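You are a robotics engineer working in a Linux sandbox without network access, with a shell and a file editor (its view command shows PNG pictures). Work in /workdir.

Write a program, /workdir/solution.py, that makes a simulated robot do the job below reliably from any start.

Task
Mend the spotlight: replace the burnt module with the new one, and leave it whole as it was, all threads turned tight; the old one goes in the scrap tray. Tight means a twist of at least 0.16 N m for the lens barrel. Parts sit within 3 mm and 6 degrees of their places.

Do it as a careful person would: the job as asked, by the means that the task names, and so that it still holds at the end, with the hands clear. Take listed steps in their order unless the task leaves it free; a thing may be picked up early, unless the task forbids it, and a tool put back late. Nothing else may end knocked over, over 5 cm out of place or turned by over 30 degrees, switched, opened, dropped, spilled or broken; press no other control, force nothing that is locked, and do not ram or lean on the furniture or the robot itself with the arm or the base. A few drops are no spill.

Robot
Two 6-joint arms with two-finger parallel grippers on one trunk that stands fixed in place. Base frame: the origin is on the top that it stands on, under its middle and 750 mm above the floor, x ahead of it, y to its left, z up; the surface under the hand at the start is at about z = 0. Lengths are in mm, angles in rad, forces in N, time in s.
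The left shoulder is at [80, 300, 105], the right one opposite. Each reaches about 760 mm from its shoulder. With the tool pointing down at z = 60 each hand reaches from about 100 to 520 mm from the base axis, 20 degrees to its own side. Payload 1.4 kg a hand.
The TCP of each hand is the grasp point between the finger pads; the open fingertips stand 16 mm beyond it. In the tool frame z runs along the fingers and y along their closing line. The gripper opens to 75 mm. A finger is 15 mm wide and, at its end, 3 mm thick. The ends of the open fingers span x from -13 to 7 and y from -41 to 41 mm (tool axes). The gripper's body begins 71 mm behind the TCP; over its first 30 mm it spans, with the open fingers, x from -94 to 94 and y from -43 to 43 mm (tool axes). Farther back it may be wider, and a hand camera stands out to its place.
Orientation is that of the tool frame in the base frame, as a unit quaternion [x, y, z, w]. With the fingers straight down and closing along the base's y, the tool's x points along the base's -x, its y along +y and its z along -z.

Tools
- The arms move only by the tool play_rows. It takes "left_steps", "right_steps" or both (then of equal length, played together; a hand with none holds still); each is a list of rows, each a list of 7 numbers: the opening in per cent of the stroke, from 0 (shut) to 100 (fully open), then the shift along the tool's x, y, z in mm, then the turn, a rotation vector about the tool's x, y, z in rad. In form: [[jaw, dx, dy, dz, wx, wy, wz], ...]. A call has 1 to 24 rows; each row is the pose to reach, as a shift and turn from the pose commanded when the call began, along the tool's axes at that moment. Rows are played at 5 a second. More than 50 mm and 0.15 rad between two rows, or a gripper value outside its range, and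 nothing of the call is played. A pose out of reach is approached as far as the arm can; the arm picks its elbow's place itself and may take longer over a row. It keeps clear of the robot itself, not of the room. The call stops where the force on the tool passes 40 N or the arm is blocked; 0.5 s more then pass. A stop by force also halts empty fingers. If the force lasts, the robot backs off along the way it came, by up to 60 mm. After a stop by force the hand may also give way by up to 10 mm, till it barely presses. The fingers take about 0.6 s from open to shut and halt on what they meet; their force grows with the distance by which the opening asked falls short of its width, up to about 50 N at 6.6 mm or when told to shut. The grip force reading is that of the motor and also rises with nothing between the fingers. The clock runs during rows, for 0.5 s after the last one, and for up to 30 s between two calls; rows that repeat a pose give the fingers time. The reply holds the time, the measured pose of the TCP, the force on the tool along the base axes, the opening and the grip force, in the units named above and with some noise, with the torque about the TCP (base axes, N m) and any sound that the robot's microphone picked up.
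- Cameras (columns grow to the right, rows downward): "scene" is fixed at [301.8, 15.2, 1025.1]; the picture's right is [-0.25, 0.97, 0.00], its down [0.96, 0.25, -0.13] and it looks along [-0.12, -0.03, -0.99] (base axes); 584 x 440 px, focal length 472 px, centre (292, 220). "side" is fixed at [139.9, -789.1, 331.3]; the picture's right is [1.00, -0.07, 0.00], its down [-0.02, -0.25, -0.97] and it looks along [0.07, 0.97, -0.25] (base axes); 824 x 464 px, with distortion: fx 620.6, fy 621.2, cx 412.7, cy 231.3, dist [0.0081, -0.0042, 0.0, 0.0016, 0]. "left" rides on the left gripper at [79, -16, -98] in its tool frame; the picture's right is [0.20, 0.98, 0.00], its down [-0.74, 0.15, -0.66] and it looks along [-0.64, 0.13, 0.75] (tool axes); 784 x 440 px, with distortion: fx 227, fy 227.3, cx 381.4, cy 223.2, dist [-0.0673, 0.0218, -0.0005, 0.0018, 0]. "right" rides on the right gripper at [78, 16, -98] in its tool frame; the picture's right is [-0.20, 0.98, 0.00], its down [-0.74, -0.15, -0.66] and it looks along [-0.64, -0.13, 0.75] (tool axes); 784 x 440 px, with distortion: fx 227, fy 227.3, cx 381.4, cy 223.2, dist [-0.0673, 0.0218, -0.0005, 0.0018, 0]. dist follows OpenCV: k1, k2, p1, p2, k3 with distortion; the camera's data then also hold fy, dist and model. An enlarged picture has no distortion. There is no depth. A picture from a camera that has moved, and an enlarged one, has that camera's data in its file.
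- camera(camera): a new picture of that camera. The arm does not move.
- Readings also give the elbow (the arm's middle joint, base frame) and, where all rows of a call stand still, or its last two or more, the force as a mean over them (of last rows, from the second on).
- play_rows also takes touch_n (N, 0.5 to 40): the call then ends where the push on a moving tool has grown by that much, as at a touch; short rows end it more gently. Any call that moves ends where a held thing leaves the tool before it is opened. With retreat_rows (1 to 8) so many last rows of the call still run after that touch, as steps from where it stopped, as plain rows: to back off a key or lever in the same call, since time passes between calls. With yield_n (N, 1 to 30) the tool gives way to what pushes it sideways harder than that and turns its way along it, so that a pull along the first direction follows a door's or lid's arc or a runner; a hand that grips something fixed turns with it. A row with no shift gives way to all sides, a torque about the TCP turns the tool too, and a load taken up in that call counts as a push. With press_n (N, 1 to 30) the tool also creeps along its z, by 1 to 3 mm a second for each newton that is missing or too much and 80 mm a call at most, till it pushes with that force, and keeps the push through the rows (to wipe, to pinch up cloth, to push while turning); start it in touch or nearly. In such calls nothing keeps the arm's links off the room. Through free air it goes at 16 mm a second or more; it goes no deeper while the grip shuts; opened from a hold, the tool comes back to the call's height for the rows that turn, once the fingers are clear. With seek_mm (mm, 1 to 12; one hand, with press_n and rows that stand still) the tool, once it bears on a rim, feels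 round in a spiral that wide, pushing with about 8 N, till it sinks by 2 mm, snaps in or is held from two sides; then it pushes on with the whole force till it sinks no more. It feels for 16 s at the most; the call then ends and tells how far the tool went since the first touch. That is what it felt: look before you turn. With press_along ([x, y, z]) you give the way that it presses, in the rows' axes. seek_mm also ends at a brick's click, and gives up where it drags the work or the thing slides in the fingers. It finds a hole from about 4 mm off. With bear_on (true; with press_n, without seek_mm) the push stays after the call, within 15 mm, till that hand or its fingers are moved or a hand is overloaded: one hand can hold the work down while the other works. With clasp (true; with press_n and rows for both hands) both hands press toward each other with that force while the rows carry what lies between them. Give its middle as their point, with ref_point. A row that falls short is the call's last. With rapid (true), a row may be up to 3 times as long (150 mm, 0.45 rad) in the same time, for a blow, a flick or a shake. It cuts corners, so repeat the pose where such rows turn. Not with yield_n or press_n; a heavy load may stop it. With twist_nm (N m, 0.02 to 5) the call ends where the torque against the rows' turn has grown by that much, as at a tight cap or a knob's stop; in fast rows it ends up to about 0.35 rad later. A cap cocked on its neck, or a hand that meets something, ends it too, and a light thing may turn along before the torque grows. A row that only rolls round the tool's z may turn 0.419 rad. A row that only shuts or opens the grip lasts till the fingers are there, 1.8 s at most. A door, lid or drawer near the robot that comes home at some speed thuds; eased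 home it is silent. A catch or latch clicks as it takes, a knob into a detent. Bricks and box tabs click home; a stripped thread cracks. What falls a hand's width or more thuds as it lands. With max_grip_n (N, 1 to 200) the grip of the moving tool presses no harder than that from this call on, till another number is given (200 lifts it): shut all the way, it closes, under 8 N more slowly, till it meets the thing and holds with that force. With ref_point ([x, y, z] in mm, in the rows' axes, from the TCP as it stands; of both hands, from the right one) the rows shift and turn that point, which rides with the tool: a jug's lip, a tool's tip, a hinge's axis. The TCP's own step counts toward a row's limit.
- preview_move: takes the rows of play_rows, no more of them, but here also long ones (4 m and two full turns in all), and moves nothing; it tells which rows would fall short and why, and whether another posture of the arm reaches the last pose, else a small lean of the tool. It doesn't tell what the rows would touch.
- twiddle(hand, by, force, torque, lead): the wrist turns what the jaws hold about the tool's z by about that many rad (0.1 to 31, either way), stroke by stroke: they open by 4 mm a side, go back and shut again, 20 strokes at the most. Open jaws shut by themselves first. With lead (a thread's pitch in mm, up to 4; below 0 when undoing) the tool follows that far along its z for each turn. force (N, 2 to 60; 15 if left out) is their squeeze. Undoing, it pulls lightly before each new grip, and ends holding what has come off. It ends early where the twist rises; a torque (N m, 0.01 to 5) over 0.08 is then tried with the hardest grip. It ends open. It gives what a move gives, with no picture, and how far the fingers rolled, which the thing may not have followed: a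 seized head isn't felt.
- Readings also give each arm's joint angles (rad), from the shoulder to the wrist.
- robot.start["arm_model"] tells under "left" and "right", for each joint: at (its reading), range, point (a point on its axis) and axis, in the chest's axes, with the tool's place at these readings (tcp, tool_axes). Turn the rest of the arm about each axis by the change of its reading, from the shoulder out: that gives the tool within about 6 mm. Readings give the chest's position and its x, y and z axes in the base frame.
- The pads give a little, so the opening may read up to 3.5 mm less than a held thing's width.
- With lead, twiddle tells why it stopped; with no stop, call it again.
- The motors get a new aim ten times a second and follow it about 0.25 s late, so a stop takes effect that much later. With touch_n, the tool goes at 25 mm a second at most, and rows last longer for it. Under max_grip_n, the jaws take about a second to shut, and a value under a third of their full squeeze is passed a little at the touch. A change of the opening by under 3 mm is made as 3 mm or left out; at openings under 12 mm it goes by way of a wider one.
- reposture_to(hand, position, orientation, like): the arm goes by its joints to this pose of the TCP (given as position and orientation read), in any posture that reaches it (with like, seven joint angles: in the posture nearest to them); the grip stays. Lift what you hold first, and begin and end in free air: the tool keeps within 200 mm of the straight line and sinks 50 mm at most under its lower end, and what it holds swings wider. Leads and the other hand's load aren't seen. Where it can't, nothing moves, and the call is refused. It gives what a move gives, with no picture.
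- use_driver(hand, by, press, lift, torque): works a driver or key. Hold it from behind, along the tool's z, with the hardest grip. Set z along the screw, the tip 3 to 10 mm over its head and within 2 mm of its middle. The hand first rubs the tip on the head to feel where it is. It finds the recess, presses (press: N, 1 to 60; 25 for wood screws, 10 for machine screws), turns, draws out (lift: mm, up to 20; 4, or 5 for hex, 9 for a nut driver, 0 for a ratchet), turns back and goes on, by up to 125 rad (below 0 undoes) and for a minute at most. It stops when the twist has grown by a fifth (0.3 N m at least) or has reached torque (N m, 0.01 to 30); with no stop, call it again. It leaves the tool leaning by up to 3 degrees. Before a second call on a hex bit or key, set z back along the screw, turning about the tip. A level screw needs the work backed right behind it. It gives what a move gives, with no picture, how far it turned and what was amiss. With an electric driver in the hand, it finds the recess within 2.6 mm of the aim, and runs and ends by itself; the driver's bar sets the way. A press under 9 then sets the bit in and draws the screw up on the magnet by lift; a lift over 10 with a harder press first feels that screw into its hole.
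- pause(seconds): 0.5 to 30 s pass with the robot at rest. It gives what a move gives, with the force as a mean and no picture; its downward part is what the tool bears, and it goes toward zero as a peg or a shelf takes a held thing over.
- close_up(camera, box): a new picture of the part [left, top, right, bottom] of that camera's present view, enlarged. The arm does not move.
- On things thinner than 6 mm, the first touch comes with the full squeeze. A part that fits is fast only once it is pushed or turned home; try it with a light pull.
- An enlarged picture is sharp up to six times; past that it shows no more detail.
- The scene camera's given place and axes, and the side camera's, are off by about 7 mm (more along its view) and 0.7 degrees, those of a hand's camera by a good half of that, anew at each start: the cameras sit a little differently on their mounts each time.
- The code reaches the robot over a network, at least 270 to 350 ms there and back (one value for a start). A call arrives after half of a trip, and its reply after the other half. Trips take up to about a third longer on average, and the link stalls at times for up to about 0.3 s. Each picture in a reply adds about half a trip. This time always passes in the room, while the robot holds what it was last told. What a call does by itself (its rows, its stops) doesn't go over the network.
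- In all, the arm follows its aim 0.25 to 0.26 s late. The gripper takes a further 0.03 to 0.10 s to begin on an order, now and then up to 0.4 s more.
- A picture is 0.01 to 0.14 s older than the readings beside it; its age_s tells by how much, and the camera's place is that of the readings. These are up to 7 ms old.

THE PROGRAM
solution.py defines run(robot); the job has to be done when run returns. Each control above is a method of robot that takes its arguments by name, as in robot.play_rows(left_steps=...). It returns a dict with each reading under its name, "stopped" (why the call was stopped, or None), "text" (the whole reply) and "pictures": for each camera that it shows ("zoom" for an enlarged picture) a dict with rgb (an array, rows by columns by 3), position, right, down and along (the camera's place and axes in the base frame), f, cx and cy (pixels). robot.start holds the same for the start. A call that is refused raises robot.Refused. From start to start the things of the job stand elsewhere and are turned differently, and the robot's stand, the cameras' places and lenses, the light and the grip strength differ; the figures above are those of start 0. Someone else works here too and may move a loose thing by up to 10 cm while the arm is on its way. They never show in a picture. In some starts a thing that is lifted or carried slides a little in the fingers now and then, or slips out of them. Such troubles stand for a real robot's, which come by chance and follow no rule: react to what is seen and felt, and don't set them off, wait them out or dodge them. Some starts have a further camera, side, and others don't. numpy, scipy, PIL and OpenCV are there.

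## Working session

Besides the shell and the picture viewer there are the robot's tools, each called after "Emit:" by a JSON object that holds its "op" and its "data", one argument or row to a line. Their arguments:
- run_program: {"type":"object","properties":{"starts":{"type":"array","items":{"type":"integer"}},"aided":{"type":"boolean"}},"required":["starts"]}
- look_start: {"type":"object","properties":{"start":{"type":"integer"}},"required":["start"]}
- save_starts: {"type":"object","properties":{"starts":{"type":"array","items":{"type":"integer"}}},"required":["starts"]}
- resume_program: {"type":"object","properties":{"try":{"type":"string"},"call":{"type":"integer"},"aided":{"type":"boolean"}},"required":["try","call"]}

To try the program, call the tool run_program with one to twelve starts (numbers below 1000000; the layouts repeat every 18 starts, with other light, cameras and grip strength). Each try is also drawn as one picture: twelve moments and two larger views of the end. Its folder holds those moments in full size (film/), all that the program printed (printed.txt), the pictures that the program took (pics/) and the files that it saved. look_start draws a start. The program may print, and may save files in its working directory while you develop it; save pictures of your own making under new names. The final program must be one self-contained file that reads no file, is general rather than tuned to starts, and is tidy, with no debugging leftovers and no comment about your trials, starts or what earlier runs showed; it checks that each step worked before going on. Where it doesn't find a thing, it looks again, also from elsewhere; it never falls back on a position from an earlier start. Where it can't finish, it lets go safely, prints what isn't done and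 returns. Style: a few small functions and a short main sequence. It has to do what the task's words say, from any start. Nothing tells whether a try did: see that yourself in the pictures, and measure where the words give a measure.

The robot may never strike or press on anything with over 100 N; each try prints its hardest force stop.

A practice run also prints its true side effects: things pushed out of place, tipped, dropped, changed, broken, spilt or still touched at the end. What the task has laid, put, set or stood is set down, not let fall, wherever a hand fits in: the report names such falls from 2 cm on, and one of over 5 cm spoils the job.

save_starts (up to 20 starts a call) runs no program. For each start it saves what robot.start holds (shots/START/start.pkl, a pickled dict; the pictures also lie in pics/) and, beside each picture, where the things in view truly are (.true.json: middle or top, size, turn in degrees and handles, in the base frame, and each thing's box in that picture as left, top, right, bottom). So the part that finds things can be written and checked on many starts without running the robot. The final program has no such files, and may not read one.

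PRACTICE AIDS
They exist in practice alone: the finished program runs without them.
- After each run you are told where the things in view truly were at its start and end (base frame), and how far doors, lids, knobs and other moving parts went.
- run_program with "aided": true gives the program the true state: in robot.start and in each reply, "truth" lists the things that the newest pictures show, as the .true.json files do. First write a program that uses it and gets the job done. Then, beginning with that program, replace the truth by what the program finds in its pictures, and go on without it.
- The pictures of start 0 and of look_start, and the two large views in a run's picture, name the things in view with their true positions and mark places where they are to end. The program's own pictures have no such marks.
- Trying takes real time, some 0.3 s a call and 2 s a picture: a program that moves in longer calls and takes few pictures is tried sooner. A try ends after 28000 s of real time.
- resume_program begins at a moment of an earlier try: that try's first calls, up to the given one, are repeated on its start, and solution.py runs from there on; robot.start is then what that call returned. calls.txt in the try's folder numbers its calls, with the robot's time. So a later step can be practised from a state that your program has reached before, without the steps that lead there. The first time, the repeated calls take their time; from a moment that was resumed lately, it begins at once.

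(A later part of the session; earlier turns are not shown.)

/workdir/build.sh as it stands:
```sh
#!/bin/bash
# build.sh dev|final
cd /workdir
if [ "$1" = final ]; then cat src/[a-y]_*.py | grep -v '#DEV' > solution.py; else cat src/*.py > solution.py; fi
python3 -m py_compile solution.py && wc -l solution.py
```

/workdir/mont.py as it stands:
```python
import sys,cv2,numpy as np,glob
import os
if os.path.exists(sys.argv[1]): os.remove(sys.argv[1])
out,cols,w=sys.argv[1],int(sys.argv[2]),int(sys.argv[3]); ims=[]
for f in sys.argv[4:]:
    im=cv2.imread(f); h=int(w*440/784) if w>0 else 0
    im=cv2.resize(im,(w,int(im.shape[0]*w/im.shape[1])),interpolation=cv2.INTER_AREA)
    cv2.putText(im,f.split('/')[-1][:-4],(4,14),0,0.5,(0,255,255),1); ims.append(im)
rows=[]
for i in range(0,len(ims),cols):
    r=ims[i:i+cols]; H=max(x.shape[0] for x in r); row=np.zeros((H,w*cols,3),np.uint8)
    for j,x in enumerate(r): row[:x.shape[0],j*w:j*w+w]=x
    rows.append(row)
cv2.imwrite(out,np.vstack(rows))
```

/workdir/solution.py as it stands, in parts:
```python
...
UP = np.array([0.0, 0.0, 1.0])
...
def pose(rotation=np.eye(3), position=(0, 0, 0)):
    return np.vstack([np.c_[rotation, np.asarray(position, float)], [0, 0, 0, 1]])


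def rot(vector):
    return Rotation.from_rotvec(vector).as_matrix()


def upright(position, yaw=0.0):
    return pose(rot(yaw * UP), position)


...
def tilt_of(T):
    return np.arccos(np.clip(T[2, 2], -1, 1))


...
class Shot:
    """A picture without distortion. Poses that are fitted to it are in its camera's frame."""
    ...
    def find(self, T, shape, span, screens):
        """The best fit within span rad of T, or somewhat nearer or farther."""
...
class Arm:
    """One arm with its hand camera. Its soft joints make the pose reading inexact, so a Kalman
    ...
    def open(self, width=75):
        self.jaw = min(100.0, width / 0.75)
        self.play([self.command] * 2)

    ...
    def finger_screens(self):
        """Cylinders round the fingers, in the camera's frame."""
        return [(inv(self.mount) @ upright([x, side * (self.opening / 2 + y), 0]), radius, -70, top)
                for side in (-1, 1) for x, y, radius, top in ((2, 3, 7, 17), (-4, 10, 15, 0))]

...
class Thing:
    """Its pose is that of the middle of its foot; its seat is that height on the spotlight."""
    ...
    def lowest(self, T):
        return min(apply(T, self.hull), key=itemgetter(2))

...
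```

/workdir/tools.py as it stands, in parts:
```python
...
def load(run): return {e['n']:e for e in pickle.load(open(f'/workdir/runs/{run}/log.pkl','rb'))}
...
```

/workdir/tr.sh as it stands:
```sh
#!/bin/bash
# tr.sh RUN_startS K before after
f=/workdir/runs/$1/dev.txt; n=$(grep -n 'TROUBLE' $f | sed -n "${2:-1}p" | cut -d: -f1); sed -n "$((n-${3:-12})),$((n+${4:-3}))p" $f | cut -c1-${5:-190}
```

Emit:
{"op": "run_program", "data": {
  "starts": [184,185,186,187,188,189,190,191,192,193,194,195],
  "aided": true
}}

```text
start 184: the program ran to its end; ended at 708 s after 358 calls; force stops 0; side effects: none; picture: runs/046_start184/film.png
truly, at the start (base frame, mm): spotlight body middle [274.0, -203.0, 41.0], turned -104.0 degrees; new module middle [316.0, 16.0, 9.0], turned 176.0 degrees; reflector cup middle [274.0, -203.0, 96.0], turned -104.0 degrees; lens barrel middle [274.0, -203.0, 91.0], turned -104.0 degrees; burnt module middle [274.0, -203.0, 83.0], turned -104.0 degrees; scrap top [255.0, 190.0, 4.0], turned -87.0 degrees; scrap tray middle [255.0, 190.0, 14.0], turned -87.0 degrees; blue tote middle [625.0, -500.0, 50.0], turned -91.0 degrees; leaflet middle [642.0, 0.0, 133.0], turned -85.0 degrees
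truly, at the end (base frame, mm): spotlight body middle [274.0, -204.0, 41.0], turned -103.0 degrees; new module middle [275.0, -204.0, 83.0], turned -103.0 degrees; reflector cup middle [275.0, -204.0, 96.0], turned -105.0 degrees; lens barrel middle [274.0, -204.0, 91.0], turned -144.0 degrees; burnt module middle [266.0, 203.0, 13.0], turned -45.0 degrees; scrap top [255.0, 190.0, 4.0], turned -87.0 degrees; scrap tray middle [255.0, 190.0, 14.0], turned -87.0 degrees; blue tote middle [625.0, -500.0, 50.0], turned -91.0 degrees
Setback: the new module is not where it should be

start 185: the program ran to its end; ended at 1019 s after 578 calls; force stops 0; side effects: none; picture: runs/046_start185/film.png
truly, at the start (base frame, mm): spotlight body middle [157.0, 0.0, 41.0], turned -137.0 degrees; new module middle [286.0, -195.0, 9.0], turned -151.0 degrees; reflector cup middle [157.0, 0.0, 96.0], turned -137.0 degrees; lens barrel middle [157.0, 0.0, 91.0], turned -137.0 degrees; burnt module middle [157.0, 0.0, 83.0], turned -137.0 degrees; scrap top [255.0, 240.0, 4.0], turned -87.0 degrees; scrap tray middle [255.0, 240.0, 14.0], turned -87.0 degrees; leaflet middle [546.0, 127.0, 133.0], turned -106.0 degrees; blue tote middle [625.0, -450.0, 50.0], turned -91.0 degrees
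truly, at the end (base frame, mm): spotlight body middle [157.0, -1.0, 41.0], turned -138.0 degrees; new module middle [157.0, 0.0, 83.0], turned -138.0 degrees; reflector cup middle [157.0, 0.0, 96.0], turned -138.0 degrees; lens barrel middle [157.0, -1.0, 91.0], turned -145.0 degrees; burnt module middle [253.0, 241.0, 13.0], turned -36.0 degrees; scrap top [255.0, 240.0, 4.0], turned -87.0 degrees; scrap tray middle [255.0, 240.0, 14.0], turned -87.0 degrees; blue tote middle [625.0, -450.0, 50.0], turned -91.0 degrees; leaflet middle [546.0, 127.0, 133.0], turned -106.0 degrees

start 186: the program ran to its end; ended at 709 s after 341 calls; force stops 0; side effects: none; picture: runs/046_start186/film.png
truly, at the start (base frame, mm): spotlight body middle [264.0, -79.0, 41.0], turned -87.0 degrees; new module middle [294.0, -197.0, 9.0], turned -170.0 degrees; reflector cup middle [264.0, -79.0, 96.0], turned -87.0 degrees; lens barrel middle [264.0, -79.0, 91.0], turned -87.0 degrees; burnt module middle [264.0, -79.0, 83.0], turned -87.0 degrees; scrap top [255.0, 140.0, 4.0], turned -87.0 degrees; scrap tray middle [255.0, 140.0, 14.0], turned -87.0 degrees; leaflet middle [565.0, 14.0, 133.0], turned -104.0 degrees; blue tote middle [625.0, -550.0, 50.0], turned -91.0 degrees
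truly, at the end (base frame, mm): spotlight body middle [264.0, -79.0, 41.0], turned -87.0 degrees; new module middle [264.0, -78.0, 83.0], turned 93.0 degrees; reflector cup middle [264.0, -78.0, 96.0], turned -88.0 degrees; lens barrel middle [264.0, -79.0, 91.0], turned -112.0 degrees; burnt module middle [260.0, 153.0, 13.0], turned -68.0 degrees; scrap top [255.0, 140.0, 4.0], turned -87.0 degrees; scrap tray middle [255.0, 140.0, 14.0], turned -87.0 degrees; blue tote middle [625.0, -550.0, 50.0], turned -91.0 degrees

start 187: the program ran to its end; ended at 629 s after 300 calls; force stops 0; side effects: none; picture: runs/046_start187/film.png
truly, at the start (base frame, mm): spotlight body middle [364.0, -111.0, 41.0], turned -63.0 degrees; new module middle [239.0, -255.0, 9.0], turned -54.0 degrees; reflector cup middle [364.0, -111.0, 96.0], turned -63.0 degrees; lens barrel middle [364.0, -111.0, 91.0], turned -63.0 degrees; burnt module middle [364.0, -111.0, 83.0], turned -63.0 degrees; scrap top [305.0, 140.0, 4.0], turned -87.0 degrees; scrap tray middle [305.0, 140.0, 14.0], turned -87.0 degrees; leaflet middle [607.0, -154.0, 133.0], turned -95.0 degrees; blue tote middle [675.0, -550.0, 50.0], turned -91.0 degrees
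truly, at the end (base frame, mm): spotlight body middle [364.0, -111.0, 41.0], turned -63.0 degrees; new module middle [364.0, -111.0, 83.0], turned -63.0 degrees; reflector cup middle [363.0, -111.0, 96.0], turned -61.0 degrees; lens barrel middle [364.0, -111.0, 91.0], turned -94.0 degrees; burnt module middle [314.0, 152.0, 13.0], turned -34.0 degrees; scrap top [305.0, 140.0, 4.0], turned -87.0 degrees; scrap tray middle [305.0, 140.0, 14.0], turned -87.0 degrees; blue tote middle [675.0, -550.0, 50.0], turned -91.0 degrees

start 188: the program ran to its end; ended at 770 s after 389 calls; force stops 0; side effects: none; picture: runs/046_start188/film.png
truly, at the start (base frame, mm): spotlight body middle [295.0, -54.0, 41.0], turned -84.0 degrees; new module middle [283.0, -182.0, 9.0], turned 130.0 degrees; reflector cup middle [295.0, -54.0, 96.0], turned -84.0 degrees; lens barrel middle [295.0, -54.0, 91.0], turned -84.0 degrees; burnt module middle [295.0, -54.0, 83.0], turned -84.0 degrees; scrap top [305.0, 190.0, 4.0], turned -87.0 degrees; scrap tray middle [305.0, 190.0, 14.0], turned -87.0 degrees; leaflet middle [543.0, -75.0, 133.0], turned -91.0 degrees; blue tote middle [675.0, -500.0, 50.0], turned -91.0 degrees
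truly, at the end (base frame, mm): spotlight body middle [295.0, -54.0, 41.0], turned -84.0 degrees; new module middle [295.0, -54.0, 83.0], turned 96.0 degrees; reflector cup middle [294.0, -55.0, 96.0], turned -92.0 degrees; lens barrel middle [295.0, -54.0, 91.0], turned -128.0 degrees; burnt module middle [310.0, 199.0, 13.0], turned -67.0 degrees; scrap top [305.0, 190.0, 4.0], turned -87.0 degrees; scrap tray middle [305.0, 190.0, 14.0], turned -87.0 degrees; blue tote middle [675.0, -500.0, 50.0], turned -91.0 degrees
Setback: the part slipped from the right hand
Setback: the part slipped from the right hand

start 189: the program ran to its end; ended at 710 s after 345 calls; force stops 0; side effects: none; picture: runs/046_start189/film.png
truly, at the start (base frame, mm): spotlight body middle [181.0, -90.0, 41.0], turned -67.0 degrees; new module middle [369.0, -83.0, 9.0], turned 133.0 degrees; reflector cup middle [181.0, -90.0, 96.0], turned -67.0 degrees; lens barrel middle [181.0, -90.0, 91.0], turned -67.0 degrees; burnt module middle [181.0, -90.0, 83.0], turned -67.0 degrees; scrap top [305.0, 190.0, 4.0], turned -87.0 degrees; scrap tray middle [305.0, 190.0, 14.0], turned -87.0 degrees; leaflet middle [607.0, 60.0, 133.0], turned -107.0 degrees; blue tote middle [675.0, -500.0, 50.0], turned -91.0 degrees
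truly, at the end (base frame, mm): spotlight body middle [181.0, -90.0, 41.0], turned -67.0 degrees; new module middle [182.0, -90.0, 83.0], turned 113.0 degrees; reflector cup middle [182.0, -90.0, 96.0], turned -76.0 degrees; lens barrel middle [181.0, -90.0, 91.0], turned -101.0 degrees; burnt module middle [310.0, 191.0, 13.0], turned -20.0 degrees; scrap top [305.0, 190.0, 4.0], turned -87.0 degrees; scrap tray middle [305.0, 190.0, 14.0], turned -87.0 degrees; blue tote middle [675.0, -500.0, 50.0], turned -91.0 degrees
Setback: the new module is not where it should be

start 190: the program ran to its end; ended at 711 s after 337 calls; force stops 0; side effects: none; picture: runs/046_start190/film.png
truly, at the start (base frame, mm): spotlight body middle [339.0, -89.0, 41.0], turned -59.0 degrees; new module middle [405.0, -239.0, 9.0], turned -118.0 degrees; reflector cup middle [339.0, -89.0, 96.0], turned -59.0 degrees; lens barrel middle [339.0, -89.0, 91.0], turned -59.0 degrees; burnt module middle [339.0, -89.0, 83.0], turned -59.0 degrees; scrap top [305.0, 190.0, 4.0], turned -87.0 degrees; scrap tray middle [305.0, 190.0, 14.0], turned -87.0 degrees; leaflet middle [594.0, -67.0, 133.0], turned -99.0 degrees; blue tote middle [675.0, -500.0, 50.0], turned -91.0 degrees
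truly, at the end (base frame, mm): spotlight body middle [339.0, -89.0, 41.0], turned -59.0 degrees; new module middle [338.0, -89.0, 83.0], turned 121.0 degrees; reflector cup middle [338.0, -89.0, 96.0], turned -62.0 degrees; lens barrel middle [339.0, -89.0, 91.0], turned -100.0 degrees; burnt module middle [311.0, 191.0, 13.0], turned -28.0 degrees; scrap top [305.0, 190.0, 4.0], turned -87.0 degrees; scrap tray middle [305.0, 190.0, 14.0], turned -87.0 degrees; blue tote middle [675.0, -500.0, 50.0], turned -91.0 degrees

start 191: the program ran to its end; ended at 684 s after 351 calls; force stops 0; side effects: none; picture: runs/046_start191/film.png
truly, at the start (base frame, mm): spotlight body middle [214.0, 9.0, 41.0], turned -105.0 degrees; new module middle [383.0, -103.0, 9.0], turned -104.0 degrees; reflector cup middle [214.0, 9.0, 96.0], turned -105.0 degrees; lens barrel middle [214.0, 9.0, 91.0], turned -105.0 degrees; burnt module middle [214.0, 9.0, 83.0], turned -105.0 degrees; scrap top [305.0, 190.0, 4.0], turned -87.0 degrees; scrap tray middle [305.0, 190.0, 14.0], turned -87.0 degrees; leaflet middle [602.0, 56.0, 133.0], turned -99.0 degrees; blue tote middle [675.0, -500.0, 50.0], turned -91.0 degrees
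truly, at the end (base frame, mm): spotlight body middle [214.0, 9.0, 41.0], turned -105.0 degrees; new module middle [214.0, 10.0, 83.0], turned -105.0 degrees; reflector cup middle [215.0, 10.0, 96.0], turned -106.0 degrees; lens barrel middle [214.0, 9.0, 91.0], turned -152.0 degrees; burnt module middle [305.0, 191.0, 13.0], turned -65.0 degrees; scrap top [305.0, 190.0, 4.0], turned -87.0 degrees; scrap tray middle [305.0, 190.0, 14.0], turned -87.0 degrees; blue tote middle [675.0, -500.0, 50.0], turned -91.0 degrees

start 192: the program ran to its end; ended at 719 s after 351 calls; force stops 0; side effects: none; picture: runs/046_start192/film.png
truly, at the start (base frame, mm): spotlight body middle [294.0, 62.0, 41.0], turned -14.0 degrees; new module middle [216.0, -159.0, 9.0], turned 75.0 degrees; reflector cup middle [294.0, 62.0, 96.0], turned -14.0 degrees; lens barrel middle [294.0, 62.0, 91.0], turned -14.0 degrees; burnt module middle [294.0, 62.0, 83.0], turned -14.0 degrees; scrap top [255.0, 290.0, 4.0], turned -87.0 degrees; scrap tray middle [255.0, 290.0, 14.0], turned -87.0 degrees; blue tote middle [625.0, -400.0, 50.0], turned -91.0 degrees; leaflet middle [626.0, -7.0, 133.0], turned -83.0 degrees
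truly, at the end (base frame, mm): spotlight body middle [294.0, 62.0, 41.0], turned -14.0 degrees; new module middle [294.0, 62.0, 83.0], turned 166.0 degrees; reflector cup middle [294.0, 62.0, 96.0], turned -52.0 degrees; lens barrel middle [294.0, 62.0, 91.0], turned -62.0 degrees; burnt module middle [255.0, 290.0, 13.0], turned 84.0 degrees; scrap top [255.0, 290.0, 4.0], turned -87.0 degrees; scrap tray middle [255.0, 290.0, 14.0], turned -87.0 degrees; blue tote middle [625.0, -400.0, 50.0], turned -91.0 degrees

start 193: the program ran to its end; ended at 1057 s after 285 calls; force stops 0; side effects: none; picture: runs/046_start193/film.png
truly, at the start (base frame, mm): spotlight body middle [303.0, -106.0, 41.0], turned -71.0 degrees; new module middle [451.0, -112.0, 9.0], turned -143.0 degrees; reflector cup middle [303.0, -106.0, 96.0], turned -71.0 degrees; lens barrel middle [303.0, -106.0, 91.0], turned -71.0 degrees; burnt module middle [303.0, -106.0, 83.0], turned -71.0 degrees; scrap top [305.0, 90.0, 4.0], turned -87.0 degrees; scrap tray middle [305.0, 90.0, 14.0], turned -87.0 degrees; leaflet middle [640.0, -152.0, 133.0], turned -94.0 degrees; blue tote middle [675.0, -600.0, 50.0], turned -91.0 degrees
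truly, at the end (base frame, mm): spotlight body middle [303.0, -106.0, 41.0], turned -71.0 degrees; new module middle [451.0, -112.0, 9.0], turned -143.0 degrees; reflector cup middle [308.0, -195.0, 22.0], turned -90.0 degrees; lens barrel middle [352.0, -253.0, 29.0], turned -140.0 degrees; burnt module middle [303.0, -107.0, 83.0], turned -71.0 degrees; scrap top [305.0, 90.0, 4.0], turned -87.0 degrees; scrap tray middle [305.0, 90.0, 14.0], turned -87.0 degrees; blue tote middle [675.0, -600.0, 50.0], turned -91.0 degrees
Setback: the part slipped from the right hand
Setback: the reflector cup is not in sight
Setback: the reflector cup is not in sight
Setback: the reflector cup is not to be found
Setback: the reflector cup is not to be found
Setback: the reflector cup is not to be found
Setback: the reflector cup is not to be found
Setback: the reflector cup is not to be found
Not done: take_off reflector cup, scrap burnt module, put_on new module, put_on reflector cup, screw_on lens barrel, scrap burnt module

start 194: the program ran to its end; ended at 739 s after 376 calls; force stops 0; side effects: none; picture: runs/046_start194/film.png
truly, at the start (base frame, mm): spotlight body middle [209.0, 45.0, 41.0], turned -85.0 degrees; new module middle [230.0, -195.0, 9.0], turned 159.0 degrees; reflector cup middle [209.0, 45.0, 96.0], turned -85.0 degrees; lens barrel middle [209.0, 45.0, 91.0], turned -85.0 degrees; burnt module middle [209.0, 45.0, 83.0], turned -85.0 degrees; scrap top [305.0, 290.0, 4.0], turned -87.0 degrees; scrap tray middle [305.0, 290.0, 14.0], turned -87.0 degrees; blue tote middle [675.0, -400.0, 50.0], turned -91.0 degrees; leaflet middle [641.0, 98.0, 133.0], turned -101.0 degrees
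truly, at the end (base frame, mm): spotlight body middle [209.0, 45.0, 41.0], turned -85.0 degrees; new module middle [208.0, 45.0, 83.0], turned -85.0 degrees; reflector cup middle [208.0, 45.0, 96.0], turned -76.0 degrees; lens barrel middle [209.0, 45.0, 91.0], turned -125.0 degrees; burnt module middle [305.0, 291.0, 13.0], turned -26.0 degrees; scrap top [305.0, 290.0, 4.0], turned -87.0 degrees; scrap tray middle [305.0, 290.0, 14.0], turned -87.0 degrees; blue tote middle [675.0, -400.0, 50.0], turned -91.0 degrees

start 195: the program ran to its end; ended at 739 s after 387 calls; force stops 0; side effects: none; picture: runs/046_start195/film.png
truly, at the start (base frame, mm): spotlight body middle [384.0, -144.0, 41.0], turned -164.0 degrees; new module middle [241.0, -182.0, 9.0], turned 99.0 degrees; reflector cup middle [384.0, -144.0, 96.0], turned -164.0 degrees; lens barrel middle [384.0, -144.0, 91.0], turned -164.0 degrees; burnt module middle [384.0, -144.0, 83.0], turned -164.0 degrees; scrap top [305.0, 140.0, 4.0], turned -87.0 degrees; scrap tray middle [305.0, 140.0, 14.0], turned -87.0 degrees; leaflet middle [651.0, -120.0, 133.0], turned -79.0 degrees; blue tote middle [675.0, -550.0, 50.0], turned -91.0 degrees
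truly, at the end (base frame, mm): spotlight body middle [384.0, -144.0, 41.0], turned -164.0 degrees; new module middle [384.0, -144.0, 83.0], turned 16.0 degrees; reflector cup middle [384.0, -144.0, 96.0], turned -167.0 degrees; lens barrel middle [384.0, -144.0, 91.0], turned 160.0 degrees; burnt module middle [312.0, 152.0, 13.0], turned -128.0 degrees; scrap top [305.0, 140.0, 4.0], turned -87.0 degrees; scrap tray middle [305.0, 140.0, 14.0], turned -87.0 degrees; blue tote middle [675.0, -550.0, 50.0], turned -91.0 degrees
```

```bash
cd /workdir && ./tr.sh 046_start193 1 14 60 200; ls runs/046_start193 | head -80
```

```text
[25 196s] see reflector cup 0.97 [-0.7 -0.8  0.4] [ 0.1 -0.3 -0. ] at [-0.7 -0.8 85.4] [ 0.1 -0.3 -0. ] TRUE [302.0, -107.0] yaw -71.0 tilt 0 z 85.0
[25 199s]    play r 4  p [ 296.3 -116.5  136. ] lag [-0.2  0.9 -2.9] [-0.6 -0.1  0.6] F [0.2, 0.1, 0.1] Mz 0.02 open 62.6
[26 199s] fix 0.96 [ 0.3 -0.  -0.1] [-0.  -0.1 -0.2]
[26 199s] see reflector cup 0.99 [ 0.   0.1 -0.2] [-0.   0.1  0. ] at [-0.7 -0.8 85.2] [ 0.1 -0.2  0. ] TRUE [302.0, -107.0] yaw -71.0 tilt 0 z 85.0
[26 202s]    play r 8  p [ 293.8 -118.   110.2] lag [-0.6  0.7 -1.9] [-0.4 -0.   0.6] F [-0.4, 0.6, 0.6] Mz -0.04 open 62.6
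[27 202s] fix 0.96 [ 0.2 -0.4 -0.2] [-0.   0.1 -0.2]
[27 202s] see reflector cup 0.98 [ 0.1  0.  -0.1] [ 0.1 -0.1 -0.1] at [-0.6 -0.7 85.1] [ 0.1 -0.3 -0.1] TRUE [302.0, -107.0] yaw -71.0 tilt 0 z 85.0
[27 204s]    play r 4  p [ 293.4 -118.1  106.4] lag [-0.6  0.5 -1.3] [-0.1 -0.   0.6] F [-0.2, -0.4, 0.8] Mz -0.01 open 62.6
[27 206s]    play r 2  p [ 294.  -119.   106.4] lag [-0.9  1.2 -0.7] [-0.1 -0.   0.4] F [-0.1, 0.3, 0.9] Mz 0.0 open 62.6
[27 209s]    play r 2 {'max_grip_n': 8} p [ 294.3 -119.5  106.3] lag [-1.2  1.7 -0.6] [0.1 0.  0.3] F [0.2, 0.5, 0.5] Mz 0.02 open 39.1
[27 211s]    play r 5  p [ 293.8 -120.6  135.6] lag [0.5 1.  4.2] [ 0.3 -0.3  0.2] F [-0.9, -0.5, -0.8] Mz -0.01 open 39.1
[28 211s] fix 0.93 [-0.9  1.4 -0.2] [-0.1 -0.   0.4]
[28 211s] see reflector cup 0.92 [ 1.2 -1.   0.2] [ 0.1 -0.   0. ] at [ -0.8  -1.6 114.4] [-0.1 -0.  -0. ] TRUE [302.0, -108.0] yaw -70.0 tilt 0 z 114.0
[28 215s]    play r 17  p [ 309.6 -285.8  136.4] lag [-13.9 -95.7 -67.3] [  0.5  -0.1 -22.7] F [1.2, 1.1, 0.4] Mz -0.01 open 25.2 stopped in row 10 (right hand): the held thing left the tool; the comm
[28 215s] TROUBLE the part slipped from the right hand
[28 218s]    play r 2  p [ 309.6 -285.5  136.4] lag [ 0.  -0.3  0. ] [-0.1 -0.  -0.1] F [-0.4, 0.5, 0.2] Mz -0.01 open 16.0
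[28 222s]    play r 15  p [ 257.3 -467.4  158.9] lag [ 1.4 -0.1  1.1] [ 0.6 -0.2 -0.3] F [-0.1, 0.5, 0.1] Mz -0.01 open 16.0
[28 222s] find body 0.81430763 [ 296. -118.]
[28 222s] find tray 56.0 [298.54  78.29   0.  ]
[28 222s] find new module 1.8750223 [ 442. -122.    0.] [179.4  172.95 142.8 ] next 0.76445025
[28 222s] find lens barrel 1.6272178 [ 344. -264.    0.] [45.67 48.36 47.23] next 0.52511835
[28 222s] find reflector cup 0.96876085 [ 300. -206.    0.] [120.46 123.79 122.76] next 0.38542122
[28 225s]    play r 2  p [ 270.1 -463.   158.6] lag [1.  0.1 0.9] [ 0.4 -0.2 -0.4] F [0.0, 0.6, 0.1] Mz 0.0 open 61.9
[28 230s]    play r 24  p [ 289.  -118.7  141.3] lag [4.5 2.4 1.4] [ 0.  -1.  -0.5] F [-1.2, -1.0, -0.6] Mz 0.04 open 61.9
[28 231s]    play r 1  p [ 289.  -118.7  141.3] lag [4.5 2.4 1.4] [ 0.  -1.  -0.5] F [-0.3, -0.5, -1.1] Mz 0.03 open 61.9
[29 231s] fix 0.91 [-9.6 -7.   1.1] [ 1.   0.1 -1.1]
[30 231s] fix 0.90 [ 0.   0.  -0.1] [ 0.  -0.   0.1]
[30 231s] see reflector cup 0.52 [-10.8  -0.9 -10.7] [0.1 2.3 0.2] at [-10.8  -0.9  74.3] [0.1 2.3 0.2] TRUE [308.0, -195.0] yaw -90.0 tilt 45 z -4.0
[30 231s] newcomer 15.5938 [ 306. -210.    0.]
[30 239s]    play r 2  p [ 279.8 -125.3  142.7] lag [4.1 2.  1. ] [-0.1 -1.  -0.5] F [-1.0, -0.5, 0.0] Mz 0.03 open 61.9
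[30 242s]    play r 12  p [ 303.8 -206.2   93.2] lag [-0.1 -2.8 -5.6] [-0.6  0.1 -0.5] F [-0.4, 0.1, 0.2] Mz 0.01 open 61.9
[31 242s] see reflector cup 0.63 [  3.1 -24.9  37.8] [  2.7   1.2 131. ]  TRUE [308.0, -195.0] yaw -90.0 tilt 45 z -4.0
[31 266s]    play r 24  p [ 257.9 -467.3  159.3] lag [ 0.9 -0.1  0.7] [ 0.3 -0.2  0.3] F [-1.2, 0.4, -1.5] Mz 0.01 open 61.9
[31 267s]    play r 1  p [ 258.  -467.4  159.4] lag [ 0.8 -0.   0.6] [ 0.3 -0.2  0.3] F [-0.8, 0.7, -0.1] Mz 0.03 open 61.9
[31 267s] find body 0.8147178 [ 296. -118.]
[31 267s] find tray 56.0 [298.64  78.14   0.  ]
[31 267s] find new module 1.87013 [ 442. -122.    0.] [178.74 172.36 142.16] next 0.7782
[31 267s] find lens barrel 1.6395329 [ 344. -264.    0.] [45.61 48.34 47.2 ] next 0.53556293
[31 267s] find reflector cup 0.97506416 [ 300. -206.    0.] [120.86 124.34 123.24] next 0.3997389
[31 273s]    play r 19  p [ 288.7 -230.9  179.9] lag [0.5 1.9 0.1] [ 0.1 -0.2  0.7] F [0.8, -0.6, 0.0] Mz -0.02 open 61.9
[32 278s]    play r 21  p [ 259.1 -465.6  158.9] lag [-0.3 -1.8  1.1] [ 0.   0.2 -0.5] F [-0.5, 1.2, -1.1] Mz -0.02 open 61.9
[32 278s] find reflector cup 0.8897452 [ 292. -212.    0.] [80.87 89.22 85.83] next 0.45746538
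[32 283s]    play l 18  p [291.  230.8 180.1] lag [-1.8 -1.6 -0.1] [-0.7  0.3 -0.6] F [0.7, 0.5, -1.0] Mz -0.02 open 75.1
[33 289s]    play l 21  p [259.5 465.7 159.6] lag [-0.7  1.9  0.4] [-0.8  0.3  0.7] F [-0.7, -0.5, -0.4] Mz -0.04 open 75.1
[33 289s] find reflector cup 0.5439483 [228. -48.   0.] [48.02 52.29 51.3 ] next 0.4569341
[33 289s] TROUBLE the reflector cup is not in sight
[33 292s]    play r 2  p [ 259.1 -466.5  159.2] lag [-0.3 -0.9  0.8] [-0.2  0.3 -0.2] F [-1.4, 0.7, -1.5] Mz 0.02 open 74.8
[33 292s] find body 0.8147178 [ 296. -118.]
[33 292s] find tray 56.0 [298.59  78.11   0.  ]
[33 292s] find new module 1.872965 [ 442. -122.    0.] [178.96 172.63 142.5 ] next 0.77006173
[33 292s] find lens barrel 1.6149222 [ 344. -264.    0.] [45.55 48.44 47.06] next 0.54405665
[33 292s] find reflector cup 0.9807883 [ 300. -206.    0.] [121.12 124.58 123.92] next 0.39660347
[33 295s]    play r 2  p [ 267.6 -459.5  158.3] lag [ 0.1 -0.9  0.9] [-0.2  0.1 -0.2] F [-0.3, -0.2, 0.2] Mz -0.02 open 61.9
[33 301s]    play r 24  p [ 289.3 -118.3  141.1] lag [4.2 2.  1.6] [-0.1 -0.7 -0.4] F [-0.6, -0.8, -1.3] Mz 0.0 open 61.9
[33 302s]    play r 1  p [ 289.4 -118.2  141.1] lag [4.1 1.9 1.6] [-0.2 -0.7 -0.4] F [-0.6, -0.5, -1.2] Mz 0.0 open 61.9
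[34 302s] fix 0.92 [-10.4  -6.4   1.1] [ 0.9 -0.  -1. ]
[35 302s] fix 0.90 [ 0.   0.  -0.1] [ 0.  -0.   0.1]
[35 302s] see reflector cup 0.49 [-10.5  -0.9 -11.2] [-0.3  2.4  0.3] at [-10.5  -0.9  73.8] [-0.3  2.4  0.3] TRUE [308.0, -195.0] yaw -90.0 tilt 45 z -4.0
[35 302s] newcomer 15.5938 [ 306. -210.    0.]
[35 310s]    play r 2  p [ 279.4 -124.3  142.5] lag [3.8 1.6 1.2] [-0.2 -0.6 -0.4] F [-0.8, -1.1, 0.3] Mz 0.02 open 61.9
[35 313s]    play r 12  p [ 303.9 -206.4   92.4] lag [-0.2 -2.5 -4.7] [-0.8  0.3 -0.4] F [-0.8, -0.1, 0.8] Mz -0.02 open 61.9
[36 313s] see reflector cup 0.67 [  2.6 -24.2  38.9] [ -0.5   0.8 130.7]  TRUE [308.0, -195.0] yaw -90.0 tilt 45 z -4.0
[36 337s]    play r 24  p [ 257.7 -466.5  159.2] lag [ 1.1 -0.9  0.8] [ 0.4 -0.1  0.2] F [-0.9, 0.2, -1.2] Mz -0.03 open 61.9
[36 338s]    play r 1  p [ 257.7 -466.6  159.2] lag [ 1.1 -0.8  0.8] [ 0.4 -0.1  0.2] F [-1.3, 0.5, -0.3] Mz -0.03 open 61.9
[36 338s] find body 0.81289214 [ 296. -118.]
[36 338s] find tray 56.0 [298.59  78.11   0.  ]
[36 338s] find new module 1.8695998 [ 442. -122.    0.] [179.02 172.37 142.42] next 0.77956176
[36 338s] find lens barrel 1.6205757 [ 344. -264.    0.] [45.74 48.33 47.2 ] next 0.53512424
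[36 338s] find reflector cup 0.98536515 [ 300. -206.    0.] [120.93 124.19 123.49] next 0.3965701
[36 344s]    play r 19  p [ 288.8 -231.   180.5] lag [ 0.4  2.  -0.5] [ 0.5 -0.3  0.6] F [0.1, -0.3, 0.5] Mz -0.02 open 61.9
[37 350s]    play r 21  p [ 258.9 -465.7  159.2] lag [-0.1 -1.7  0.8] [-0.   0.4 -0.6] F [-1.3, 1.2, 0.1] Mz 0.0 open 61.9
[37 350s] find reflector cup 0.9099799 [ 292. -212.    0.] [78.87 86.96 83.6 ] next 0.45429993
[37 355s]    play l 19  p [290.7 230.8 178.9] lag [-1.5 -1.6  1.1] [-0.8 -0.2 -1. ] F [0.1, 0.4, 1.4] Mz 0.0 open 75.1
[38 360s]    play l 21  p [258.8 465.7 159.1] lag [-0.   1.9  0.9] [-0.7  0.4  0.6] F [-0.4, -1.2, -1.6] Mz -0.02 open 75.1
[38 360s] find reflector cup 0.5378088 [228. -46.   0.] [45.76 49.94 48.94] next 0.4454384
calls.txt
dev.txt
film
film.png
log.pkl
p001.jpg
p002.jpg
p003.jpg
p004.jpg
p005.jpg
p006.jpg
p007.jpg
p008.jpg
p009.jpg
p010.jpg
p011.jpg
p012.jpg
p013.jpg
p014.jpg
p015.jpg
p016.jpg
p017.jpg
p018.jpg
p019.jpg
p020.jpg
p021.jpg
p022.jpg
p023.jpg
p024.jpg
p025.jpg
p026.jpg
p027.jpg
p028.jpg
p029.jpg
p030.jpg
p031.jpg
p032.jpg
p033.jpg
p034.jpg
p035.jpg
p036.jpg
p037.jpg
p038.jpg
p039.jpg
p040.jpg
p041.jpg
p042.jpg
p043.jpg
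p044.jpg
p045.jpg
p046.jpg
p047.jpg
p048.jpg
p049.jpg
p050.jpg
p051.jpg
p052.jpg
p053.jpg
p054.jpg
p055.jpg
p056.jpg
p057.jpg
p058.jpg
p059.jpg
p060.jpg
p061.jpg
p062.jpg
p063.jpg
p064.jpg
p065.jpg
p066.jpg
p067.jpg
p068.jpg
p069.jpg
p070.jpg
p071.jpg
p072.jpg
p073.jpg
p074.jpg
p075.jpg
```

View /workdir/runs/046_start193/film.png

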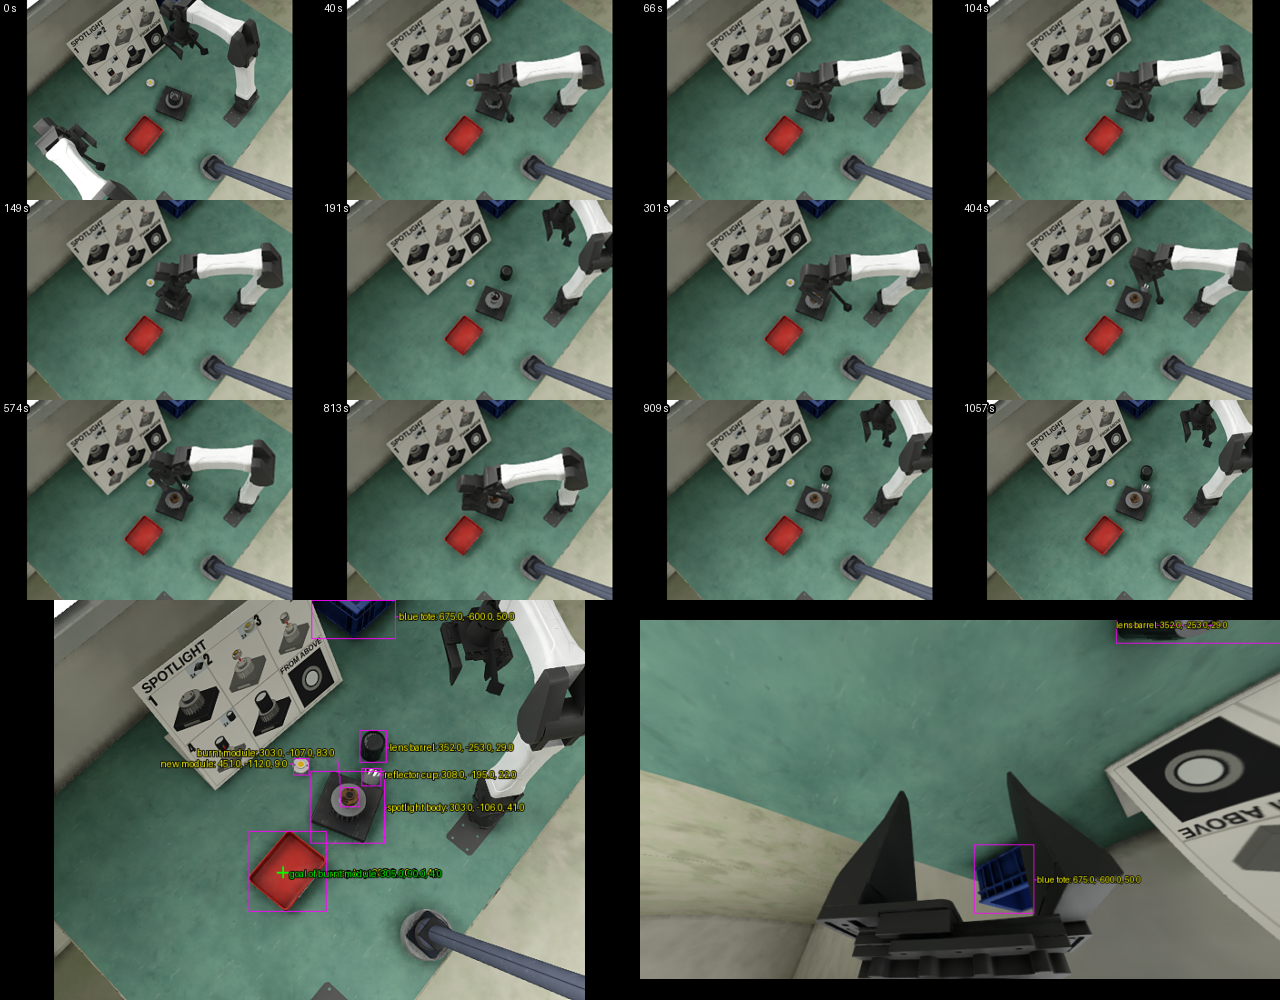

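```bash
cd /workdir && grep -n "see reflector cup" runs/046_start193/dev.txt | tail -32 | cut -c1-170; python3 mont.py v/a.png 3 500 runs/046_start193/p031.jpg runs/046_start193/p036.jpg runs/046_start193/p041.jpg runs/046_start193/p046.jpg runs/046_start193/p047.jpg runs/046_start193/p048.jpg
```

```text
172:[35 302s] see reflector cup 0.49 [-10.5  -0.9 -11.2] [-0.3  2.4  0.3] at [-10.5  -0.9  73.8] [-0.3  2.4  0.3] TRUE [308.0, -195.0] yaw -90.0 tilt 45 z -4.0
176:[36 313s] see reflector cup 0.67 [  2.6 -24.2  38.9] [ -0.5   0.8 130.7]  TRUE [308.0, -195.0] yaw -90.0 tilt 45 z -4.0
201:[40 372s] see reflector cup 0.50 [-10.2  -6.1 -24.8] [-1.9  3.  -0.4] at [-10.2  -6.1  60.2] [-1.9  3.  -0.4] TRUE [308.0, -195.0] yaw -90.0 tilt 45 z -4.0
205:[41 384s] see reflector cup 0.62 [  3.3 -24.5  39. ] [ -0.8   0.4 130.9]  TRUE [308.0, -195.0] yaw -90.0 tilt 45 z -4.0
208:[42 409s] see reflector cup 0.29 [-18.3 -41.8   8.5] [ -28.9  -30.1 -107.8]  TRUE [308.0, -195.0] yaw -90.0 tilt 45 z -4.0
211:[43 426s] see reflector cup 0.35 [38.4 25.9 22.8] [ 14.1 -28.   34.4]  TRUE [308.0, -195.0] yaw -90.0 tilt 45 z -4.0
214:[44 442s] see reflector cup 0.48 [-9.7 18.1 32.1] [ -16.1   -8.5 -144.9]  TRUE [308.0, -195.0] yaw -90.0 tilt 45 z -4.0
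217:[45 460s] see reflector cup 0.53 [  8.3 -15.7  34. ] [ 14.1   1.8 156.1]  TRUE [308.0, -195.0] yaw -90.0 tilt 45 z -4.0
236:[49 506s] see reflector cup 0.50 [ -7.2  -5.2 -32.9] [-5.6  7.1  0.6] at [-7.2 -5.2 52.1] [-5.6  7.1  0.6] TRUE [308.0, -195.0] yaw -90.0 tilt 45 z -4.0
240:[50 518s] see reflector cup 0.62 [  3.4 -24.6  39. ] [ -1.1   0.6 130.5]  TRUE [308.0, -195.0] yaw -90.0 tilt 45 z -4.0
243:[51 544s] see reflector cup 0.28 [ -1.3   8.9 -31.8] [23.1 -6.2 70.7]  TRUE [308.0, -195.0] yaw -90.0 tilt 45 z -4.0
246:[52 562s] see reflector cup 0.33 [18.  31.1 10.3] [ 15.3  -2.9 170.1]  TRUE [308.0, -195.0] yaw -90.0 tilt 45 z -4.0
249:[53 579s] see reflector cup 0.50 [ 5.9 27.2 18.4] [ -11.7  -10.7 -147.2]  TRUE [308.0, -195.0] yaw -90.0 tilt 45 z -4.0
252:[54 596s] see reflector cup 0.58 [  3.9 -12.9  37. ] [ 13.9   0.5 156.3]  TRUE [308.0, -195.0] yaw -90.0 tilt 45 z -4.0
271:[58 641s] see reflector cup 0.52 [  0.8   0.4 -29.2] [-5.1  7.1  0.5] at [ 0.8  0.4 55.8] [-5.1  7.1  0.5] TRUE [308.0, -195.0] yaw -90.0 tilt 45 z -4.0
275:[59 653s] see reflector cup 0.63 [  3.3 -24.6  38.9] [  0.1   0.5 130.6]  TRUE [308.0, -195.0] yaw -90.0 tilt 45 z -4.0
278:[60 676s] see reflector cup 0.31 [-21.8 -20.9  -9.3] [ -5.  -15.  -17.1]  TRUE [308.0, -195.0] yaw -90.0 tilt 45 z -4.0
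281:[61 693s] see reflector cup 0.35 [31.  20.5 27. ] [  8.9 -30.3 -56. ]  TRUE [308.0, -195.0] yaw -90.0 tilt 45 z -4.0
284:[62 709s] see reflector cup 0.51 [-9.   9.2 38.8] [  -9.4   -7.6 -105.6]  TRUE [308.0, -195.0] yaw -90.0 tilt 45 z -4.0
287:[63 728s] see reflector cup 0.56 [  5.1 -13.5  34.7] [ 17.5  -0.  155.5]  TRUE [308.0, -195.0] yaw -90.0 tilt 45 z -4.0
306:[67 774s] see reflector cup 0.50 [ -6.7  -4.7 -33.1] [-4.8  6.5  0.2] at [-6.7 -4.7 51.9] [-4.8  6.5  0.2] TRUE [308.0, -195.0] yaw -90.0 tilt 45 z -4.0
310:[68 787s] see reflector cup 0.63 [  3.4 -25.   38.7] [ -0.4   0.8 130.2]  TRUE [308.0, -195.0] yaw -90.0 tilt 45 z -4.0
313:[69 813s] see reflector cup 0.29 [-15.5 -39.3   3.8] [ -29.3  -31.2 -106.8]  TRUE [308.0, -195.0] yaw -90.0 tilt 45 z -4.0
316:[70 830s] see reflector cup 0.45 [44.6 23.7 18.4] [  6.1 -33.5 -13.2]  TRUE [308.0, -195.0] yaw -90.0 tilt 45 z -4.0
319:[71 849s] see reflector cup 0.54 [-18.8   3.9  46.7] [  -6.7   -6.9 -146.4]  TRUE [308.0, -195.0] yaw -90.0 tilt 45 z -4.0
322:[72 868s] see reflector cup 0.56 [  7.8 -15.9  33.7] [ 16.2   1.4 155.5]  TRUE [308.0, -195.0] yaw -90.0 tilt 45 z -4.0
341:[76 917s] see reflector cup 0.54 [ -7.3  -5.2 -32.8] [-5.5  6.9  0.2] at [-7.3 -5.2 52.2] [-5.5  6.9  0.2] TRUE [308.0, -195.0] yaw -90.0 tilt 45 z -4.0
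345:[77 930s] see reflector cup 0.62 [  3.2 -24.4  38.6] [ -0.3   0.7 130.7]  TRUE [308.0, -195.0] yaw -90.0 tilt 45 z -4.0
348:[78 959s] see reflector cup 0.30 [-14.7 -39.2   3.6] [ -28.6  -31.8 -106.4]  TRUE [308.0, -195.0] yaw -90.0 tilt 45 z -4.0
351:[79 978s] see reflector cup 0.38 [37.7 26.4 24. ] [ 13.5 -28.6  34.3]  TRUE [308.0, -195.0] yaw -90.0 tilt 45 z -4.0
354:[80 997s] see reflector cup 0.51 [-9.2 18.6 32.1] [ -16.3   -8.4 -144.7]  TRUE [308.0, -195.0] yaw -90.0 tilt 45 z -4.0
357:[81 1016s] see reflector cup 0.54 [  8.  -15.4  33.5] [ 16.1   1.3 155.5]  TRUE [308.0, -195.0] yaw -90.0 tilt 45 z -4.0
```

View /workdir/v/a.png

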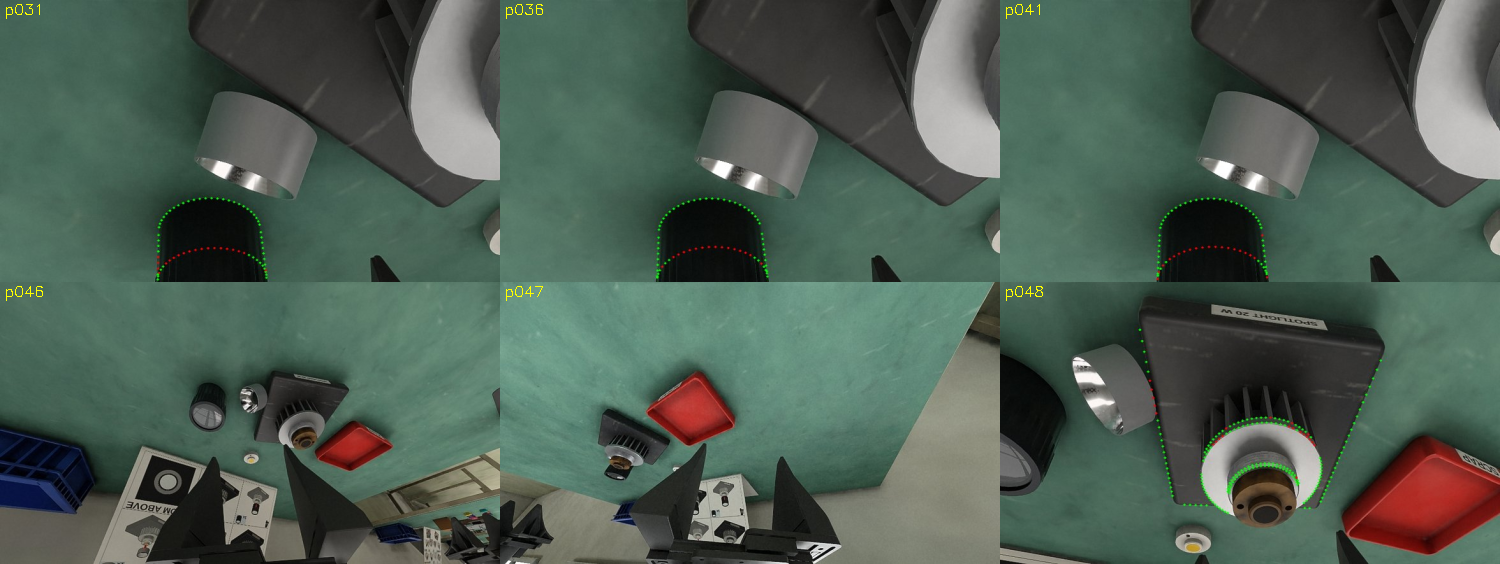

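```bash
cd /workdir && cat t_slid.py | head -50; cat res.sh; cat tr.sh
```

```text
import pickle, sys, time
exec(open('solution.py').read().split('_run = run')[0])
L={e['n']:e for e in pickle.load(open('runs/039_start173/log.pkl','rb'))}
barrel=Thing("lens barrel", barrel_shape, 27, 58.1, 62, 38, 25, (61, 64, 63))
e=L[20]; place=upright([204-5,10+4.9,148.5]); grasp=inv(e['where'])@place
class A: pass
for n in (20,21,22,23):
    e=L[n]; shot=Shot(e['pic']); cam=e['where']@e['mount']; a=A(); a.mount=e['mount']; a.opening=e['opening']
    p=e['where']@grasp
    g=[p]+[upright(-s*58*UP)@p for s in (0.25,0.5)]+[e['where']@pose(rot([0,t,0]),6*UP)@grasp for t in (0.2,-0.2,0.45,-0.45)]
    t0=time.time(); T,share=shot.find_any(inv(cam)@g,barrel_shape,0.2,Arm.finger_screens(a),20)
    print(n,round(share,2),fmt(gap(cam@T,p)),(cam@T)[:3,3],e['truth']['lens barrel']['foot_top_z'],time.time()-t0)
#!/bin/bash
# res.sh 'python state code' : dev build that starts from a given state
cd /workdir; ./build.sh dev; python3 - "$1" <<'P'
import sys
s=open('solution.py').read().replace('RESUME = None','RESUME = %r'%sys.argv[1]); open('solution.py','w').write(s)
P
#!/bin/bash
# tr.sh RUN_startS K before after
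f=/workdir/runs/$1/dev.txt; n=$(grep -n 'TROUBLE' $f | sed -n "${2:-1}p" | cut -d: -f1); sed -n "$((n-${3:-12})),$((n+${4:-3}))p" $f | cut -c1-${5:-190}
```

```bash
cd /workdir && cat > t_lean.py <<'E'
import pickle, sys, time
exec(open('solution.py').read().split('_run = run')[0])
L={e['n']:e for e in pickle.load(open('runs/046_start193/log.pkl','rb'))}
cup=Thing("reflector cup", cup_shape, 20, 22.2, 85, 22, 8, (57, 68, 63))
class A: pass
for n in (31,36):
    e=L[n]; shot=Shot(e['pic']); cam=e['where']@e['mount']; a=A(); a.mount=e['mount']; a.opening=e['opening']
    p=np.array([306,-210,0.])
    for tilt,rise in ((0,11),(0.38,17),(0.6,20),(0.8,21),(0.95,22),(np.pi/2,20)):
      out=[]
      for h in np.arange(8)*np.pi/4:
        g=upright(p+rise*UP,h)@pose(rot([0,-tilt,0]))@upright(-11.1*UP)
        t0=time.time(); T,share=shot.find(inv(cam)@g,cup_shape,0.2,Arm.finger_screens(a))
        P=cam@T; out.append('%.2f(%d,%d)'%(share,np.degrees(tilt_of(P)),cup.lowest(P)[2]))
        if tilt==0: break
      print(n,round(tilt,2),*out,'%.1fs'%(time.time()-t0))
E
python3 t_lean.py
```

```text
31 0 0.20(2,-2) 0.7s
31 0.38 0.29(25,-4) 0.27(21,-4) 0.31(28,-37) 0.58(5,30) 0.31(13,9) 0.27(23,-6) 0.24(21,-6) 0.23(21,0) 0.6s
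31 0.6 0.32(29,-5) 0.21(33,-9) 0.86(44,-1) 0.31(19,17) 0.23(34,-14) 0.26(34,-6) 0.27(31,-12) 0.38(30,-23) 0.6s
31 0.8 0.29(47,-41) 0.23(44,-10) 0.85(44,-1) 0.34(51,-16) 0.20(45,-12) 0.30(44,-8) 0.30(42,-17) 0.37(39,-11) 0.6s
31 0.95 0.27(51,-9) 0.22(52,21) 0.38(57,-7) 0.29(59,-7) 0.25(47,5) 0.34(57,-48) 0.23(48,-15) 0.27(50,-25) 0.6s
31 1.57 0.22(87,-8) 0.27(88,31) 0.18(93,-21) 0.29(91,-1) 0.23(92,-8) 0.26(87,-31) 0.22(98,45) 0.28(88,-1) 0.6s
36 0 0.21(4,4) 0.6s
36 0.38 0.30(25,-4) 0.27(21,-1) 0.29(27,-43) 0.42(10,14) 0.48(6,24) 0.26(21,-6) 0.24(19,-7) 0.28(21,-1) 0.6s
36 0.6 0.33(29,-4) 0.24(34,-12) 0.85(44,0) 0.33(19,17) 0.26(33,-50) 0.30(35,-4) 0.29(31,-36) 0.31(29,-22) 0.6s
36 0.8 0.35(46,-16) 0.25(41,-18) 0.85(44,0) 0.31(53,-11) 0.23(45,-11) 0.25(46,-13) 0.34(41,-17) 0.39(40,-26) 0.5s
36 0.95 0.33(49,-38) 0.30(56,-40) 0.31(58,0) 0.28(60,-11) 0.22(52,12) 0.28(53,0) 0.23(53,-36) 0.29(54,-26) 0.6s
36 1.57 0.25(90,-10) 0.24(91,-10) 0.18(91,-6) 0.28(91,-1) 0.22(91,-9) 0.25(85,-28) 0.21(83,-24) 0.28(88,-1) 0.6s
```

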